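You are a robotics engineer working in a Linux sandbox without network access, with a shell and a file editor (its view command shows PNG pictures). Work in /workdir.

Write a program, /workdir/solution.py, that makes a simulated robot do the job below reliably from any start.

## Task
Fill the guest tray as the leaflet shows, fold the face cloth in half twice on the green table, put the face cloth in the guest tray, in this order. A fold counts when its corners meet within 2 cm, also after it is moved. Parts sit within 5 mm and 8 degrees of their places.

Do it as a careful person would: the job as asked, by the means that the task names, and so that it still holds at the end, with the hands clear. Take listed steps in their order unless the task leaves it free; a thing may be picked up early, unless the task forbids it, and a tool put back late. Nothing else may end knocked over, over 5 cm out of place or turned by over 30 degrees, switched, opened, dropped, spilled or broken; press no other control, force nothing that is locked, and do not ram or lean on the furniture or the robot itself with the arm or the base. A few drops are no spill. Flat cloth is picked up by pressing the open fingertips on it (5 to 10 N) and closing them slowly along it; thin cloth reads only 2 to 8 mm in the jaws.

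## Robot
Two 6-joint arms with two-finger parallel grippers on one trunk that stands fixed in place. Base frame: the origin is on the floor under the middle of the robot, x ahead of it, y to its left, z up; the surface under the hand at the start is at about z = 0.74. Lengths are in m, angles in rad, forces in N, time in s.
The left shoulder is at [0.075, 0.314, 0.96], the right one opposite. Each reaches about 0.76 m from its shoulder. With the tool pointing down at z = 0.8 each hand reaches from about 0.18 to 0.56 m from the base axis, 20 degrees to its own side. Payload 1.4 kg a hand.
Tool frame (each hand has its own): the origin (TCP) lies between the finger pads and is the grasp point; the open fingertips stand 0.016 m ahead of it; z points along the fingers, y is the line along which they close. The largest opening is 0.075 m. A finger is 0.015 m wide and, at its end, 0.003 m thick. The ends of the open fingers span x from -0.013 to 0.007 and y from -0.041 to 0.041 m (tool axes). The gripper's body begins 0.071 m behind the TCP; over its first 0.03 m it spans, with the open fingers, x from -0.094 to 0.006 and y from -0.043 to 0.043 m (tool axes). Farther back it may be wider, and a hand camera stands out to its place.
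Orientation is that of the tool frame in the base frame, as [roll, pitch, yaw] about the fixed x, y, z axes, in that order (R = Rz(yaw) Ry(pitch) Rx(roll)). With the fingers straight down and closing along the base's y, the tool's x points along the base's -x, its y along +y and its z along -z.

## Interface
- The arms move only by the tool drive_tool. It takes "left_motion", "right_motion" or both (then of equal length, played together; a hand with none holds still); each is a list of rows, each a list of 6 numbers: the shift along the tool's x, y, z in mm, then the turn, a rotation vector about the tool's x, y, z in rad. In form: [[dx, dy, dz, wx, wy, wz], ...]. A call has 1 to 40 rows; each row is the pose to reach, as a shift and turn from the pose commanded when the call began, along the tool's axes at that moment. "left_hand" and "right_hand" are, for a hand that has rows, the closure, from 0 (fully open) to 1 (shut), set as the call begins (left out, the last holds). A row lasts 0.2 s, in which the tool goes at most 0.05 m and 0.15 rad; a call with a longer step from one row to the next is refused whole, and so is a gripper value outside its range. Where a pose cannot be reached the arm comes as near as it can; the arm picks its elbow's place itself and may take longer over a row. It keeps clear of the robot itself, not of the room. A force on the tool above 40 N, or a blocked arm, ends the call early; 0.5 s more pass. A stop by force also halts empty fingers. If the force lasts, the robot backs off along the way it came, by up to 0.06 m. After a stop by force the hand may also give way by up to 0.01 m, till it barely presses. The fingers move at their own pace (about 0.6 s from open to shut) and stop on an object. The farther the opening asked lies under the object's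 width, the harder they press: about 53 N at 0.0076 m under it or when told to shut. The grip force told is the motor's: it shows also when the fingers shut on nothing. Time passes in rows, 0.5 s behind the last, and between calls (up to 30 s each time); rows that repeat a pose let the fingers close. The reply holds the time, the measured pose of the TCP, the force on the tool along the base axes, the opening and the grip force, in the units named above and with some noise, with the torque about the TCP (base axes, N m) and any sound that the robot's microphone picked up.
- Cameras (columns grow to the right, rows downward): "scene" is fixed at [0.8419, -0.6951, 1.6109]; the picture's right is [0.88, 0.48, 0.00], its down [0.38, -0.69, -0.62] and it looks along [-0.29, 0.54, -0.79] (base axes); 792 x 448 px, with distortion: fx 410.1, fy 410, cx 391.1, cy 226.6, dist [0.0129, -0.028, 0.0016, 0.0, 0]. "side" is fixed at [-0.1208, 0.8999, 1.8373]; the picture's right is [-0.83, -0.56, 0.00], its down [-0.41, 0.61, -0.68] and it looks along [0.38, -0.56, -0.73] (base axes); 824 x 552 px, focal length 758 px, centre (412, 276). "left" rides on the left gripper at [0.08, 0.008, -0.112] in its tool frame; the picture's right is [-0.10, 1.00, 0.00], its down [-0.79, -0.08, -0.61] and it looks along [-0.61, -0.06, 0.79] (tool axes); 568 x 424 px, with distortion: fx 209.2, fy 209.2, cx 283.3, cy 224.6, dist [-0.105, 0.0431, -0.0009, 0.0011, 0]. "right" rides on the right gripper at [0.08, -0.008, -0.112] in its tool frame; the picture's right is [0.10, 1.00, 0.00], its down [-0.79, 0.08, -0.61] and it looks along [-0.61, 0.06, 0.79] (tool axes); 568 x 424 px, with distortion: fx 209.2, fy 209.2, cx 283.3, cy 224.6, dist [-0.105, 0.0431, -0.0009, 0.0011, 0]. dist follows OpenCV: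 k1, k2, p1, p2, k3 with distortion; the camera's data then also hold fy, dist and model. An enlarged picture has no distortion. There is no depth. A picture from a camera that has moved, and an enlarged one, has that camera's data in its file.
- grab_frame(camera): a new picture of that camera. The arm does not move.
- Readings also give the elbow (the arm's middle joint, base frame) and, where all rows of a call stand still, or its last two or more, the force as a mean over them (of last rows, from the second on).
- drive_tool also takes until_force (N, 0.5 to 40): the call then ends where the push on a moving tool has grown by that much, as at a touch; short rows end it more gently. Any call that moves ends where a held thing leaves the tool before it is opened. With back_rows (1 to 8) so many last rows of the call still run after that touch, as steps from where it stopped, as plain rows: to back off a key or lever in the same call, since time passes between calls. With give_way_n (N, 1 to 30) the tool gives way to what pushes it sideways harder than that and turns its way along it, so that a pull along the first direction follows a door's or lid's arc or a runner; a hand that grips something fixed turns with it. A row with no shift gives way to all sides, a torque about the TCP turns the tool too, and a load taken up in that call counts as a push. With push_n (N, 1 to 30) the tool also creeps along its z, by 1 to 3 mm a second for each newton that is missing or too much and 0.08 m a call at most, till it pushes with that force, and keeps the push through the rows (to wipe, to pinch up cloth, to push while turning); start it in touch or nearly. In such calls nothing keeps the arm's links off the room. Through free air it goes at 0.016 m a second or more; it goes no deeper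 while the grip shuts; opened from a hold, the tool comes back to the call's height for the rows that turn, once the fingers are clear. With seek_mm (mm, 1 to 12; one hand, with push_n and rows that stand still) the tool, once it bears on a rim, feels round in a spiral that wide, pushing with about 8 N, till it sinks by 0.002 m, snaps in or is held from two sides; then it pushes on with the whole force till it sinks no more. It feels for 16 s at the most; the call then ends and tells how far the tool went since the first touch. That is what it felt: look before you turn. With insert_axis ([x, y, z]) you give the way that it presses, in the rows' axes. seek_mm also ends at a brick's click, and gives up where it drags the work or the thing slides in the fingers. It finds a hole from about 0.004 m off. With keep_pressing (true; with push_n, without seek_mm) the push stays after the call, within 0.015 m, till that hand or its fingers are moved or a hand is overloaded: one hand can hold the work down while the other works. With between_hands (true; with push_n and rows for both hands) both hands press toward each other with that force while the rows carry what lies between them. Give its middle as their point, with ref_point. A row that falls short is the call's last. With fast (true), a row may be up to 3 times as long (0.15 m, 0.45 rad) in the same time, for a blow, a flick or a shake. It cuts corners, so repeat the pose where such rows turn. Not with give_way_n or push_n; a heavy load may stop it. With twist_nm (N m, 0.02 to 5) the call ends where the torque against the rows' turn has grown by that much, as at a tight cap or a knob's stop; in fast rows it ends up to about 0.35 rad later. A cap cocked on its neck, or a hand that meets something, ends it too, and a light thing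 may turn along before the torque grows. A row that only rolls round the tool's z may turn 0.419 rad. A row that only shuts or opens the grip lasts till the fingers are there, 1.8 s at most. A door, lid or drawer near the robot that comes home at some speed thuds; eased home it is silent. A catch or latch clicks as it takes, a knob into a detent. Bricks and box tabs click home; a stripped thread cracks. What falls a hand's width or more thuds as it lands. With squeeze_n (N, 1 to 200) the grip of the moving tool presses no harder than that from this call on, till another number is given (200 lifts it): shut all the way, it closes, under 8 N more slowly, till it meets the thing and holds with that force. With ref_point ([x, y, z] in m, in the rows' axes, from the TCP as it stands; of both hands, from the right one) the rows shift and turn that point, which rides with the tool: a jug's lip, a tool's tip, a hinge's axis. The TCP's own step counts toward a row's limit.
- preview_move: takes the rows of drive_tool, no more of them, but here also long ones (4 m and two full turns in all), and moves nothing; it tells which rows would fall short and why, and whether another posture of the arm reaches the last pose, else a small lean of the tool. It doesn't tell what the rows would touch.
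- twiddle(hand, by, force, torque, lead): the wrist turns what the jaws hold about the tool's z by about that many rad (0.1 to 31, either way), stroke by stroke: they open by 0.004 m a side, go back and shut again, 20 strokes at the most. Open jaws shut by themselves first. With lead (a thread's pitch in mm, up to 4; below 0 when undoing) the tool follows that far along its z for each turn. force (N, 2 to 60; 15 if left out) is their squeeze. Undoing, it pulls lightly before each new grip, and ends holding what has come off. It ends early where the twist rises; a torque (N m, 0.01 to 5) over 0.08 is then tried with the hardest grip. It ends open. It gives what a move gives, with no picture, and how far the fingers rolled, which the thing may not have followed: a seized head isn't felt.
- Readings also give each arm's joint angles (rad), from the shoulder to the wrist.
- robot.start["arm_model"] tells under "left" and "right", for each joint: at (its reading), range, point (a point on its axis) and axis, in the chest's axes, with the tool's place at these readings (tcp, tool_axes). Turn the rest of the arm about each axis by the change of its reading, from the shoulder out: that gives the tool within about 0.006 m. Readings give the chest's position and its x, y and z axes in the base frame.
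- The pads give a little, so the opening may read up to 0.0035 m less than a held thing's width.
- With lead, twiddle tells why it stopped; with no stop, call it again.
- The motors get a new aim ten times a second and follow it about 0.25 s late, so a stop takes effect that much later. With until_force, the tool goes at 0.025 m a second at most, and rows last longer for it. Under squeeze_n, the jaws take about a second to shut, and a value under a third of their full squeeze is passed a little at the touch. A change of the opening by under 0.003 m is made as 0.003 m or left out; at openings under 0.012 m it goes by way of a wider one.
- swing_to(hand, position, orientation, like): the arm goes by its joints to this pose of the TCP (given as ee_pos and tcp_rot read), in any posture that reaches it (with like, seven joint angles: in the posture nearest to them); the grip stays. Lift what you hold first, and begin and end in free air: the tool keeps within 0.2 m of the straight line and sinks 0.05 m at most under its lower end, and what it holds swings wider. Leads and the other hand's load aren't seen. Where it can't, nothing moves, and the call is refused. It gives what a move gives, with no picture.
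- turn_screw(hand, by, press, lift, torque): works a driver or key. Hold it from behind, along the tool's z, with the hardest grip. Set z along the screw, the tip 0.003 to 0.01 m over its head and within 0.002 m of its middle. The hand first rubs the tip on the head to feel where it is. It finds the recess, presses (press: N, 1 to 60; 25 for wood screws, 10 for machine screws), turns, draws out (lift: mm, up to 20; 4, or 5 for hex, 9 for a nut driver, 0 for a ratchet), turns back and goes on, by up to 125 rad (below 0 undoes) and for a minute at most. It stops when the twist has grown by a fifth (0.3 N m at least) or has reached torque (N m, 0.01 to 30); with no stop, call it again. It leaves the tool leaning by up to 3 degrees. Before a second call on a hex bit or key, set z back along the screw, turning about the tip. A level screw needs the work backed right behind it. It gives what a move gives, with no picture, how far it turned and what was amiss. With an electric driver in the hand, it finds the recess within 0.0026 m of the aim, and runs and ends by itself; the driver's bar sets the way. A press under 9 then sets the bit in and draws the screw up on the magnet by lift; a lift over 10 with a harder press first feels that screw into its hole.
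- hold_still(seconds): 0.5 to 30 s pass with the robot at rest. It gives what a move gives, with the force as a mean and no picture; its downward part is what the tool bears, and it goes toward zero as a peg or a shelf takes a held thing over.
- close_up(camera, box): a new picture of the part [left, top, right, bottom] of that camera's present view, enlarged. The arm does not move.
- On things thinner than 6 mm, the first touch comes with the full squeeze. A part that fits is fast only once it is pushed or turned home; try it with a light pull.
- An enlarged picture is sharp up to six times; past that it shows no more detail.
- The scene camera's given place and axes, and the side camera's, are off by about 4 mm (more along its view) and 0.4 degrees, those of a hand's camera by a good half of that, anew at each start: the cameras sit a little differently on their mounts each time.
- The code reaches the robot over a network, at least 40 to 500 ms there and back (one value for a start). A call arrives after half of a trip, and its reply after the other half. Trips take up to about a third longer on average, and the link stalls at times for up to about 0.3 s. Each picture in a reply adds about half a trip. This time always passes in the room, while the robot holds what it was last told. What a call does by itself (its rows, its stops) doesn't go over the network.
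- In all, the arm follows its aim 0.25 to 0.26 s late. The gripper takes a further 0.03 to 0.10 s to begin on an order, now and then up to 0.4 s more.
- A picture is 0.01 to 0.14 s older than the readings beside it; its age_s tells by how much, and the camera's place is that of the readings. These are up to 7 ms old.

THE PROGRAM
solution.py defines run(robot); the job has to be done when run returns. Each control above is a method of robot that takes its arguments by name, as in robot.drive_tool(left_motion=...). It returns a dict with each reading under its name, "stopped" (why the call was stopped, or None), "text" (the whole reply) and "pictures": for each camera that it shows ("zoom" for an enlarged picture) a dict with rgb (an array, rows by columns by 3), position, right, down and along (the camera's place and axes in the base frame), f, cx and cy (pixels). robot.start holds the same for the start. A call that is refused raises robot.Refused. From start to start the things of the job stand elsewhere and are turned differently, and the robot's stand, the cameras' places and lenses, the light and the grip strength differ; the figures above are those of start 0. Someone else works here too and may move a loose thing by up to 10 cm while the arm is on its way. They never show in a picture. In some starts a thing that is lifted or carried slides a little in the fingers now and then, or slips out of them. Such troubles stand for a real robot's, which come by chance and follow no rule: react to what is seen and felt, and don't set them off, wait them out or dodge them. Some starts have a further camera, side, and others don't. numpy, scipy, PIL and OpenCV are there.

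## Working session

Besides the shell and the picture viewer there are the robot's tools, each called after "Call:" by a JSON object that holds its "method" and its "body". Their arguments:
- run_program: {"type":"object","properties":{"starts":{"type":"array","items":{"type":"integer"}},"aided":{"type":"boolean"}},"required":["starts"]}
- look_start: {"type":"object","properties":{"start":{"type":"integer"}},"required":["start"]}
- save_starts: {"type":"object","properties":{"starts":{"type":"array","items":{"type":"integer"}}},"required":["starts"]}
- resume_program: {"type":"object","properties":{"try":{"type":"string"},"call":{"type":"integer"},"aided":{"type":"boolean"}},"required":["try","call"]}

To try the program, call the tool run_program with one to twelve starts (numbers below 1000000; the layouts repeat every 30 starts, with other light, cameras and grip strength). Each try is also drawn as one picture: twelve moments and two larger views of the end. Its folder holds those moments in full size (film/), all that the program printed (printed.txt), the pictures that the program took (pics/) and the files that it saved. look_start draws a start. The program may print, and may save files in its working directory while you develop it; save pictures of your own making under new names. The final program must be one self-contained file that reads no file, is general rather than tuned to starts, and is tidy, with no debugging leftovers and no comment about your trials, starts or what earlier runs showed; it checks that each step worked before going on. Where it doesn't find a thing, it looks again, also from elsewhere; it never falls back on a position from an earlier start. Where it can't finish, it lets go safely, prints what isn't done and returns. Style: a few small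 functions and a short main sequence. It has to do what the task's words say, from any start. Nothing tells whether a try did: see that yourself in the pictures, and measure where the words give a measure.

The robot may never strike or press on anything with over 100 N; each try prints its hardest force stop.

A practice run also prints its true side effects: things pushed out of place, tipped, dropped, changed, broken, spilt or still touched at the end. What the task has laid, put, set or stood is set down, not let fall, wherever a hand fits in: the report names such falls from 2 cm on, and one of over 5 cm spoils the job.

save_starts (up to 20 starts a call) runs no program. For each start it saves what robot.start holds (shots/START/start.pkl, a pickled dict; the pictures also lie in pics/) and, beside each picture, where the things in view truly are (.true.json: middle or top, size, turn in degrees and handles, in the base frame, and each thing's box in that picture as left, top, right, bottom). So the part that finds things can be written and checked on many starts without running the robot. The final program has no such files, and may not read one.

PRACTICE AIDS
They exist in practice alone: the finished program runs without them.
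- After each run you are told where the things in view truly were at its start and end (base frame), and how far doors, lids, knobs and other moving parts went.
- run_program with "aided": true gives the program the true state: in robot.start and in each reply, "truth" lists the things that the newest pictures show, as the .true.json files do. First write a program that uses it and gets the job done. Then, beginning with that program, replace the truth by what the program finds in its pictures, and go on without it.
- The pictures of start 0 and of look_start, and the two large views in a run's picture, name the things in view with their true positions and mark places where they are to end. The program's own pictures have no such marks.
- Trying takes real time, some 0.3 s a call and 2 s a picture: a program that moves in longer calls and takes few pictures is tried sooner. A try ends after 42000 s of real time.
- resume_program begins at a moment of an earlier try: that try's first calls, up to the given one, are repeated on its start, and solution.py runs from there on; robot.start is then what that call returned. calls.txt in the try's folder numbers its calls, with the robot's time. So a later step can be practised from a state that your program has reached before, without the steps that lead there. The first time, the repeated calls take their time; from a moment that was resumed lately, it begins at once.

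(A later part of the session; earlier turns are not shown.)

```bash
cd /workdir && wc -l src/*.py && cat src/ORDER && ls exp runs
```

```text
   53 src/cam.py
   78 src/devhead.py
   63 src/edge0.py
  143 src/fit.py
  140 src/handle.py
   81 src/kin.py
  102 src/outline.py
  130 src/parts.py
  348 src/rig.py
  183 src/scene.py
  139 src/spread.py
  301 src/stow.py
   58 src/survey.py
  134 src/things.py
 1953 total
kin cam rig fit things parts survey scene stow outline handle spread
exp:
base.py
c1.py
c10.py
c11.py
c12.py
c13.py
c14.py
c2.py
c3.py
c4.py
c5.py
c6.py
c7.py
c8.py
c9.py
cal1.py
cal2.py
cal3.py
cl.py
e1.py
e2.py
e3.py
e4.py
e5.py

runs:
003_start0
003_start1
003_start18
004_start0
005_start0
005_start1
005_start2
006_start0
006_start2
007_start22
007_start27
007_start6
008_start36
009_start0
009_start11
009_start14
009_start18
009_start20
009_start3
009_start4
009_start9
010_start0
010_start11
010_start3
011_start0
011_start1
011_start11
011_start2
011_start20
011_start3
011_start4
011_start5
011_start6
011_start7
011_start8
011_start9
012_start0
013_start0
014_start0
015_start0
016_start0
017_start0
018_start0
019_start0
020_start0
021_start0
022_start0
023_start0
024_start0
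025_start0
026_start0
027_start0
028_start0
029_start0
030_start0
031_start0
032_start0
033_start0
034_start0
035_start0
```

```bash
cd /workdir && cat src/kin.py src/cam.py src/rig.py
```

```text
import contextlib
import itertools

import cv2
import numpy as np
from scipy import ndimage, optimize
from scipy.spatial import cKDTree
from scipy.spatial.transform import Rotation, Slerp

# ---------------------------------------------------------------- kinematics

TABLE_Z = 0.74
SIDES = {"left": 1, "right": -1}
BASE_X, BASE_Y, SHOULDER_Z, SHOULDER_OUT = 0.06, 0.3, 0.96, 0.02
UPPER_ARM, FOREARM, FOREARM_BEND, WRIST = 0.264, np.hypot(0.245, 0.06), np.arctan2(0.06, 0.245), 0.074
WRIST_TO_TCP = np.array([0.044, 0.0, 0.1663])
TOOL_AT_REST = np.array([[0.0, 0, 1], [0, 1, 0], [-1, 0, 0]])
UP = np.array([0.0, 0.0, 1.0])


def turn(axis, angle):
    """Rotation matrix about the x (0), y (1) or z (2) axis."""
    i, j = (axis + 1) % 3, (axis + 2) % 3
    m = np.eye(3)
    m[i, i] = m[j, j] = np.cos(angle)
    m[j, i] = np.sin(angle)
    m[i, j] = -m[j, i]
    return m


def unit(v):
    v = np.asarray(v, float)
    return v / np.maximum(np.linalg.norm(v, axis=-1, keepdims=True), 1e-12)


def wrap(angle):
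    return (angle + np.pi) % (2 * np.pi) - np.pi


def hand_axes(heading, lean=0.0, roll=0.0):
    """Tool axes: fingers down, leant towards the heading, then rolled about themselves."""
    return turn(2, heading) @ turn(1, np.pi - lean) @ turn(2, -roll)


def forward(side, q):
    """TCP position and tool axes for six joint angles."""
    s = SIDES[side]
    a1, a2, a3 = q[1], q[1] + q[2] - FOREARM_BEND, q[1] + q[2] + q[3]
    out = SHOULDER_OUT + UPPER_ARM * np.sin(a1) + FOREARM * np.sin(a2) + WRIST * np.sin(a3)
    high = SHOULDER_Z + UPPER_ARM * np.cos(a1) + FOREARM * np.cos(a2) + WRIST * np.cos(a3)
    swivel = turn(2, -s * q[0])
    axes = swivel @ turn(1, a3 - np.pi / 2) @ turn(2, s * (q[4] - np.pi / 2)) @ turn(0, -s * q[5]) @ TOOL_AT_REST
    return np.array([BASE_X, s * BASE_Y, high]) + out * swivel[:, 0] + axes @ WRIST_TO_TCP, axes


def inverse(side, position, axes):
    """Six joint angles for a TCP pose, or None beyond the arm's length."""
    s = SIDES[side]
    w = position - axes @ WRIST_TO_TCP - [BASE_X, s * BASE_Y, SHOULDER_Z]
    swivel = np.arctan2(w[1], w[0])
    m = turn(2, -swivel) @ axes @ TOOL_AT_REST.T
    a3 = np.arctan2(-m[2, 0], m[0, 0]) + np.pi / 2
    out, high = np.hypot(w[0], w[1]) - SHOULDER_OUT - WRIST * np.sin(a3), w[2] - WRIST * np.cos(a3)
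    cos_bend = (out ** 2 + high ** 2 - UPPER_ARM ** 2 - FOREARM ** 2) / (2 * UPPER_ARM * FOREARM)
    if abs(cos_bend) > 1:
        return None
    bend = np.arccos(cos_bend)
    a1 = np.arctan2(out, high) - np.arctan2(FOREARM * np.sin(bend), UPPER_ARM + FOREARM * np.cos(bend))
    return np.array([-s * swivel, a1, bend + FOREARM_BEND, wrap(a3 - a1 - bend - FOREARM_BEND),
                     np.pi / 2 + s * np.arcsin(np.clip(m[1, 0], -1, 1)), -s * np.arctan2(-m[1, 2], m[1, 1])])


def jacobian(side, q):
    """Shift and turn of the TCP, in base axes, per radian of each joint."""
    p, axes = forward(side, q)
    columns = []
    for step in np.eye(6) * 1e-5:
        p2, axes2 = forward(side, q + step)
        d = axes2 @ axes.T
        columns.append(np.r_[p2 - p, d[2, 1], d[0, 2], d[1, 0]] / 1e-5)
    return np.array(columns).T


# ------------------------------------------------------------------ pictures

class View:
    """One picture with its camera's pose (axes: right, down, along as columns)."""

    def __init__(self, picture):
        self.rgb = picture["rgb"]
        self.size = np.array(self.rgb.shape[1::-1])
        self.position = np.array(picture["position"], float)
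        self.axes = Rotation.from_matrix(np.array([picture[k] for k in ("right", "down", "along")]).T).as_matrix()
        self.focal = np.array([picture["f"], picture.get("fy", picture["f"])])
        self.centre = np.array([picture["cx"], picture["cy"]]) - 0.5
        self.dist = np.array(picture.get("dist", np.zeros(5)), float)

    def project(self, points, pose=None):
        """Pixels of points; those behind or far beside the camera land far outside the picture."""
        position, axes = pose or (self.position, self.axes)
        c = (np.asarray(points, float) - position) @ axes
        depth = np.maximum(c[..., 2], 1e-4)
        x, y = c[..., 0] / depth, c[..., 1] / depth
        k1, k2, p1, p2, k3 = self.dist
        r2 = np.minimum(x * x + y * y, 4.0)
        gain = 1 + r2 * (k1 + r2 * (k2 + r2 * k3))
        xc, yc = np.clip(x, -2, 2), np.clip(y, -2, 2)
        return np.stack([x * gain + 2 * p1 * xc * yc + p2 * (r2 + 2 * xc * xc),
                         y * gain + 2 * p2 * xc * yc + p1 * (r2 + 2 * yc * yc)], -1) * self.focal + self.centre

    def rays(self, pixels):
        flat = ((np.asarray(pixels, float) - self.centre) / self.focal).reshape(-1, 1, 2)
        flat = cv2.undistortPointsIter(flat, np.eye(3), self.dist, None, None, (cv2.TERM_CRITERIA_COUNT, 30, 0))
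        return unit(np.c_[flat[:, 0], np.ones(len(flat))] @ self.axes.T).reshape(*np.shape(pixels)[:-1], 3)

    def on_level(self, pixels, z):
        """Where the rays of the pixels meet the level z."""
        rays = self.rays(pixels)
        return self.position + rays * ((z - self.position[2]) / np.minimum(rays[..., 2:], -1e-3))

    def inside(self, pixels, margin=0):
        return np.all((pixels >= margin) & (pixels <= self.size - 1 - margin), -1)

    def scale(self, points):
        """Pixels per metre at the points."""
        return self.focal[0] / np.maximum((points - self.position) @ self.axes[:, 2], 0.01)


def sample(image, pixels):
    """Bilinear values of an image at pixels of any shape."""
    flat = np.clip(pixels.reshape(-1, 2), -1e4, 1e4).astype(np.float32)
    grid = np.resize(flat, (-(-max(len(flat), 1) // 512), 512, 2))
    values = cv2.remap(image, grid, None, cv2.INTER_LINEAR, borderMode=cv2.BORDER_REPLICATE)
    return values.reshape(-1, *image.shape[2:])[:len(flat)].reshape(*pixels.shape[:-1], *image.shape[2:])


# ----------------------------------------------------------------- the robot

OPENING = 0.075
TIP = 0.016
BACKLASH = np.array([2.5, 0.5, 0.3, 0.5, 2.0, 1.2]) / 1000


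class Trouble(Exception):
    """A step did not work."""


class Unknown:
    """Numbers that are fitted to pictures, with a Gaussian prior."""

    def __init__(self, value, spread):
        self.value = np.array(value, float)
        self.prior = self.value.copy()
        self.spread = np.broadcast_to(spread, self.value.shape)


def spin(vector):
    return cv2.Rodrigues(np.array(vector, float))[0]


def ring(radius, count=48):
    angles = np.arange(count) * 2 * np.pi / count
    return radius * np.c_[np.cos(angles), np.sin(angles)]


def block(low, high, step=0.015):
    """Points that fill a box."""
    spans = [np.linspace(a, b, int(np.ceil(abs(b - a) / step)) + 1) for a, b in zip(low, high)]
    return np.stack(np.meshgrid(*spans, indexing="ij"), -1).reshape(-1, len(spans))


def rod(a, b, radius):
    """Points on a cylinder from a to b."""
    across = np.linalg.svd(np.subtract(b, a)[None])[2][1:]
    return (np.linspace(a, b, 5)[:, None] + ring(radius, 8) @ across).reshape(-1, 3)


def plate(*sections):
    """Points on a finger from its sections (z, least x, inner y, outer y)."""
    cuts = np.concatenate([np.linspace(a, b, 4) for a, b in zip(sections, sections[1:])])
    return np.concatenate([block((x, inner, z), (0.006, outer, z)) for z, x, inner, outer in cuts])


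FINGER = [plate((TIP, -0.005, 0, 0.003), (-0.012, -0.031, 0.001, 0.007)),
          plate((-0.012, -0.031, 0.001, 0.007), (-0.037, -0.054, 0.002, 0.016)),
          plate((-0.037, -0.054, 0.002, 0.016), (-0.053, -0.096, 0.004, 0.022), (-0.085, -0.096, 0.005, 0.029))]
HAND = [block((-0.096, -0.046, -0.102), (0.006, 0.046, -0.066), 0.025),
        rod((-0.044, 0, -0.1), (-0.044, 0, -0.17), 0.032),
        block((-0.02, -0.014, -0.13), (0.08, 0.014, -0.118), 0.03),
        block((-0.012, -0.018, -0.012), (0.012, 0.018, 0.012)) @ turn(1, 0.66) + [0.0875, 0, -0.123]]


def hand_solids(position, axes, gap):
    """The fingers, the gripper's body and, last, its camera, as convex clouds of points."""
    fingers = [(piece + [0, gap / 2, 0]) * [1, s, 1] for piece in FINGER for s in (1, -1)]
    return [points @ axes.T + position for points in fingers + HAND]


class Arm:
    """An arm's readings, its command, and the calibration that gives its true pose."""

    def __init__(self, side, start):
        self.side = side
        self.base = np.array([BASE_X, SIDES[side] * BASE_Y, SHOULDER_Z])
        self.limits = np.delete(start["arm_model"][side]["range"], 2, 0) + [0.03, -0.03]
        self.limits[2, 0] = FOREARM_BEND + 0.12
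        self.offsets = Unknown([0, 0.012, 0, 0, 0, 0], [0.015, 0.015, 0.015, 0.07, 0.03, 0.05])
        self.stand = Unknown([0, 0, 0, 0, -0.015], [0.015, 0.005, 0.005, 0.01, 0.01])
        self.mount = Unknown(np.zeros(6), [0.003] * 3 + [0.004] * 3)
        self.way, self.trim = np.ones(6), np.zeros(6)
        self.read(start)
        self.goal = self.q.copy()
        self.sent = self.parked = self.parked_bulk = self.load = self.hold = None

    def read(self, reply):
        self.reading = np.delete(reply[self.side + "_joint angles"], 2)
        self.q = self.reading - BACKLASH * self.way
        self.gap = reply[self.side + "_finger_gap"]

    def bend(self, q):
        """How far the joints truly are from their readings."""
        pitch = q[1] + q[2] + q[3]
        return self.offsets.value + [0, 0, 0, 0.012 * np.sin(pitch), 0.0075 * (q[4] - np.pi / 2) * np.cos(pitch), 0]

    def pose(self, q=None):
        """True TCP position and tool axes."""
        q = self.q if q is None else q
        position, axes = forward(self.side, q + self.bend(q))
        tilt = spin([*self.stand.value[3:], 0])
        return tilt @ (position - self.base) + self.base + self.stand.value[:3], tilt @ axes

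    def aim(self):
        return self.pose(self.goal)

    def solve(self, position, axes, margin=0.0):
        """Joint readings that put the tool truly at the pose, or None."""
        tilt = spin([*self.stand.value[3:], 0])
        q = inverse(self.side, (position - self.base - self.stand.value[:3]) @ tilt + self.base, tilt.T @ axes)
        if q is not None:
            q = q - self.bend(q - self.bend(q))
            if np.all(q > self.limits[:, 0] + margin) and np.all(q < self.limits[:, 1] - margin):
                return q
        return None

    def bearing(self, point):
        return np.arctan2(point[1] - self.base[1], point[0] - self.base[0])

    def distance(self, point):
        return np.hypot(point[1] - self.base[1], point[0] - self.base[0])

    def solids(self, q=None, gap=None):
        """The links and the hand as convex clouds of points."""
        q = self.q if q is None else q
        out = turn(2, -SIDES[self.side] * q[0])[:, 0]
        pitches = np.cumsum(q[1:4]) - [0, FOREARM_BEND, 0]
        links = np.outer(np.sin(pitches), out) + np.outer(np.cos(pitches), UP)
        shoulder = self.base + SHOULDER_OUT * out
        elbow, wrist, knuckle = shoulder + np.cumsum(links * [[UPPER_ARM], [FOREARM], [WRIST]], 0)
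        over, ahead = (np.sin(a) * UP - np.cos(a) * out for a in pitches[1:])
        return [rod(shoulder - 0.05 * links[0], elbow + 0.05 * links[0], 0.05),
                rod(elbow + 0.03 * over - 0.04 * links[1], wrist + 0.035 * links[1], 0.055),
                rod(knuckle - 0.04 * ahead, knuckle + 0.1 * ahead, 0.043),
                *hand_solids(*self.pose(q), self.gap if gap is None else gap)]

    def bulk(self, q):
        return cKDTree(np.concatenate(self.solids(q)))

    def lead(self):
        """What the command must be ahead of the goal for the joints to overcome their friction."""
        reach = self.distance(forward(self.side, self.goal)[0])
        up = np.array([5.5, 7 + 32 * reach, 15, 14.5, 13.5, 13]) / 1000
        down = np.array([5.5, max(75 * reach - 4.5, 12), 21, 15.5, 14, 13]) / 1000
        return np.where(self.way > 0, up, -down) + self.way * BACKLASH + self.trim

    def command(self, goal):
        """Take the next goal; the joint command that brings the arm there."""
        step = goal - self.goal
        back = step * self.way < -0.0005
        self.way[back] *= -1
        self.trim[back] = 0
        self.goal = goal.copy()
        return goal + self.lead()

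    def nudge(self, step):
        """Aim the resting joints a small step on, with the lead that they were found to need."""
        back, on = step * self.way < 0, step * self.way > 0
        self.trim += self.goal - self.q
        self.trim[on] = (np.maximum(self.trim * self.way, -0.003) * self.way)[on]
        self.way[back] *= -1
        self.trim[back] = -0.002 * self.way[back]
        self.goal = self.q + step


class Rig:
    """Moves the arms along joint paths, and takes pictures."""

    def __init__(self, robot):
        self.robot = robot
        self.arms = self.left, self.right = [Arm(side, robot.start) for side in SIDES]
        self.scene_error = Unknown(np.zeros(6), [0.004, 0.004, 0.008] + [0.007] * 3)
        self.tints, self.screen = {}, None
        self.lenses = {camera: View(robot.start["pictures"][camera]) for camera in ("scene", *SIDES)}
        for arm in self.arms:
            position, axes = forward(arm.side, np.delete(robot.start["arm_model"][arm.side]["at"], 2))
            lens = self.lenses[arm.side]
            arm.eye = (lens.position - position) @ axes, axes.T @ lens.axes
            self.take_over(arm)

    def read(self, reply):
        for arm in self.arms:
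            arm.read(reply)
        return reply

    def take_over(self, arm):
        """Command the pose where the arm is, so that the commanded pose is known."""
        arm.sent = forward(arm.side, arm.reading)
        try:
            self.read(self.robot.swing_to(hand=arm.side, position=arm.sent[0].tolist(),
                                          orientation=Rotation.from_matrix(arm.sent[1]).as_euler("xyz").tolist(),
                                          like=np.insert(arm.reading, 2, 0).tolist()))
        except self.robot.Refused as why:
            log("take_over refused", why)
        arm.goal, arm.trim = arm.q.copy(), np.zeros(6)

    def play(self, paths, gaps=None, squeeze=None):
        """Run equally long joint paths, and set the finger gaps as they begin."""
        poses = {arm: [arm.sent] + [forward(arm.side, arm.command(q)) for q in path] for arm, path in paths.items()}
        poses = spaced(poses, 0.048, 0.145)
        for first in range(0, len(next(iter(poses.values()))), 40):
            call = {arm.side + "_hand": float(np.clip(1 - gap / OPENING, 0, 1)) for arm, gap in (gaps or {}).items()}
            call.update({"squeeze_n": squeeze} if squeeze else {})
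            for arm in paths:
                origin, axes = arm.sent
                batch = poses[arm][first:first + 40]
                call[arm.side + "_motion"] = [
                    np.r_[(p - origin) @ axes * 1000, Rotation.from_matrix(axes.T @ r).as_rotvec()].tolist()
                    for p, r in batch]
                arm.sent = batch[-1]
            reply = self.read(self.robot.drive_tool(**call))
            if reply["stopped"] or "short" in reply["text"]:
                log("STOPPED", reply["stopped"], [t for t in reply["text"].split("\n") if "short" in t])
                for arm in paths:
                    self.take_over(arm)
                raise Trouble("the move was cut short")

    def follow(self, waypoints, speed=0.15, **grip):
        """Move tools in straight lines through equally many true poses."""
        poses = spaced({arm: [arm.aim(), *way] for arm, way in waypoints.items()}, speed / 5, min(speed, 0.11))
        paths = {arm: [arm.solve(*pose) for pose in way] for arm, way in poses.items()}
        if any(q is None for path in paths.values() for q in path):
            raise Trouble("a pose is out of reach")
        self.play(paths, **grip)

    def swing(self, goals, **grip):
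        """Move arms evenly by their joints."""
        count = 1 + int(max(np.abs(q - arm.goal).max() for arm, q in goals.items()) / 0.1)
        self.play({arm: np.linspace(arm.goal, q, count + 1)[1:] for arm, q in goals.items()}, **grip)

    def grip(self, gaps, squeeze=None, rows=3):
        self.play({arm: [arm.goal] * rows for arm in gaps}, gaps, squeeze)

    def rest(self, seconds=0.5):
        self.read(self.robot.hold_still(seconds=seconds))

    def settle(self, arm, position, within, joints=range(5), weights=(1, 1, 1), rounds=3):
        """Work off what friction has left between the TCP and a position, with as few joints as will do."""
        for _ in range(rounds):
            miss = (position - arm.pose()[0]) * weights
            log("miss", miss * 1000)
            if np.linalg.norm(miss) < within:
                break
            levers = jacobian(arm.side, arm.q)[:3] * np.c_[list(weights)]
            options = []
            for chosen in map(list, itertools.chain(*[itertools.combinations(joints, count) for count in (1, 2, 3)])):
                step = np.zeros(6)
                step[chosen] = np.clip(np.linalg.lstsq(levers[:, chosen], miss, rcond=0.05)[0], -0.04, 0.04)
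                cost = np.sum((miss - levers @ step) ** 2) + np.sum((0.002 * levers[:, chosen]) ** 2) + 0.03 ** 2 * step @ step
                options.append((cost, step))
            step = min(options, key=lambda option: option[0])[1]
            before, way = arm.q.copy(), arm.way.copy()
            arm.nudge(step)
            self.play({arm: [arm.goal] * 3})
            log("nudge", (step * 1000).round(1), ((arm.q - before) * 1000).round(1), way * arm.way, (arm.trim * arm.way * 1000).round(1))

    def other(self, arm):
        return self.left if arm is self.right else self.right

    def clearance(self, arm, points, neighbour=None):
        """Distance from points of one arm to the trunk, its own base and the other arm, parked unless given."""
        return np.minimum.reduce([box_distance(points, *TRUNK[0][[0, -1]]) - 0.012,
                                  box_distance(points - arm.base, (0, 0, -0.1), (0, 0, 0)) - 0.085,
                                  (neighbour or self.other(arm).parked_bulk).query(points, distance_upper_bound=0.07)[0] - 0.025])

    def look(self, arm=None, around=None):
        """A picture from a hand's camera or the scene camera, enlarged to show the given points."""
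        camera = arm.side if arm else "scene"
        lens = self.lenses[camera]
        box = None
        if around is not None:
            pixels = lens.project(around, eye_pose(arm, arm.q) if arm else None)
            middle, half = (pixels.max(0) + pixels.min(0)) / 2, np.ptp(pixels, axis=0) / 2
            half = lens.size * max(*(half / lens.size), 1 / 12)
            if half[0] < 0.45 * lens.size[0]:
                middle = np.clip(middle, half, lens.size - half)
                box = np.r_[middle - half, middle + half].round().astype(int).tolist()
        if box:
            picture = self.robot.close_up(camera=camera, box=box)["pictures"]["zoom"]
        else:
            picture = self.robot.grab_frame(camera=camera)["pictures"][camera]
        return Shot(picture, self, arm)


def spaced(poses, step, angle):
    """Poses after the first, with more in between, so that no tool goes farther than step or turns more than angle."""
    result = {arm: [] for arm in poses}
    for i in range(len(next(iter(poses.values()))) - 1):
        legs = {arm: (way[i + 1][0] - way[i][0], Rotation.from_matrix(way[i + 1][1] @ way[i][1].T).as_rotvec())
                for arm, way in poses.items()}
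        count = 1 + int(max(max(np.linalg.norm(d) / step, np.linalg.norm(w) / angle) for d, w in legs.values()))
        for arm, (d, w) in legs.items():
            position, axes = poses[arm][i]
            result[arm] += [(position + d * t, spin(w * t) @ axes) for t in np.arange(1, count + 1) / count]
    return result


def nudged(position, axes, error):
    return position + axes @ error[:3], axes @ spin(error[3:])


def eye_pose(arm, q):
    position, axes = arm.pose(q)
    return nudged(position + axes @ arm.eye[0], axes @ arm.eye[1], arm.mount.value)


TRUNK = [block((-0.08, -0.42, 0.81), (0.13, 0.42, 0.88), 0.08), rod((0, 0, 0.88), (0, 0, 1.7), 0.04)]


class Shot(View):
    """A picture whose camera pose follows the calibration, with what the robot hides marked."""

    def __init__(self, picture, rig, arm):
        super().__init__(picture)
        self.arm, self.q = arm, arm.q.copy() if arm else None
        self.given, self.screen = (self.position, self.axes), rig.screen
        self.error = Unknown(np.zeros(6), [0.0007] * 3 + [0.0025] * 3) if arm else rig.scene_error
        self.unknowns = [self.error] + ([arm.offsets, arm.stand, arm.mount] if arm else [])
        self.position, self.axes = self.pose()
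        self.smooth = cv2.GaussianBlur(self.rgb.astype(np.float32), (0, 0), 0.8)
        self.hidden = np.zeros(self.rgb.shape[:2], np.uint8)
        for solid in TRUNK + [s for other in rig.arms for s in (other.solids()[3:-2] if other is arm else other.solids())]:
            self.hide(solid)
        self.tint = rig.tints[arm] = table_tint(self, rig.tints.get(arm))
        keep(self)

    def pose(self):
        return nudged(*(eye_pose(self.arm, self.q) if self.arm else self.given), self.error.value)

    def hide(self, solid, margin=0.001):
        solid = solid[(solid - self.position) @ self.axes[:, 2] > 0.02]
        if len(solid) > 2:
            hull = cv2.convexHull(np.clip(self.project(solid), -2e4, 2e4).astype(np.int32))
            cv2.fillConvexPoly(self.hidden, hull, 255)
            cv2.polylines(self.hidden, [hull], True, 255, int(3 + 2 * margin * self.scale(solid).mean()))

    def open(self, pixels):
        """Which pixels lie in the picture and are not hidden."""
        return self.inside(pixels, 2) & (sample(self.hidden, pixels) == 0)

    def sees(self, points):
        """Which points are hidden neither by the robot nor by the leaflet."""
        ways = self.position - points
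        ways = ways * np.minimum(1, 0.27 / np.maximum(ways[..., 2:], 1e-3))
        blocked = [self.screen.clearance(points + share * ways) < 0.01 for share in np.linspace(0.05, 1, 12)]
        return self.open(self.project(points)) & ~np.any(blocked, 0)

    def colours(self, pixels=None):
        """Colours relative to the table's."""
        return chroma(self.smooth if pixels is None else sample(self.smooth, pixels)) - self.tint

    def painted(self, paint):
        """How well each pixel suits a colour."""
        return paint(self.colours()).astype(np.float32)
```

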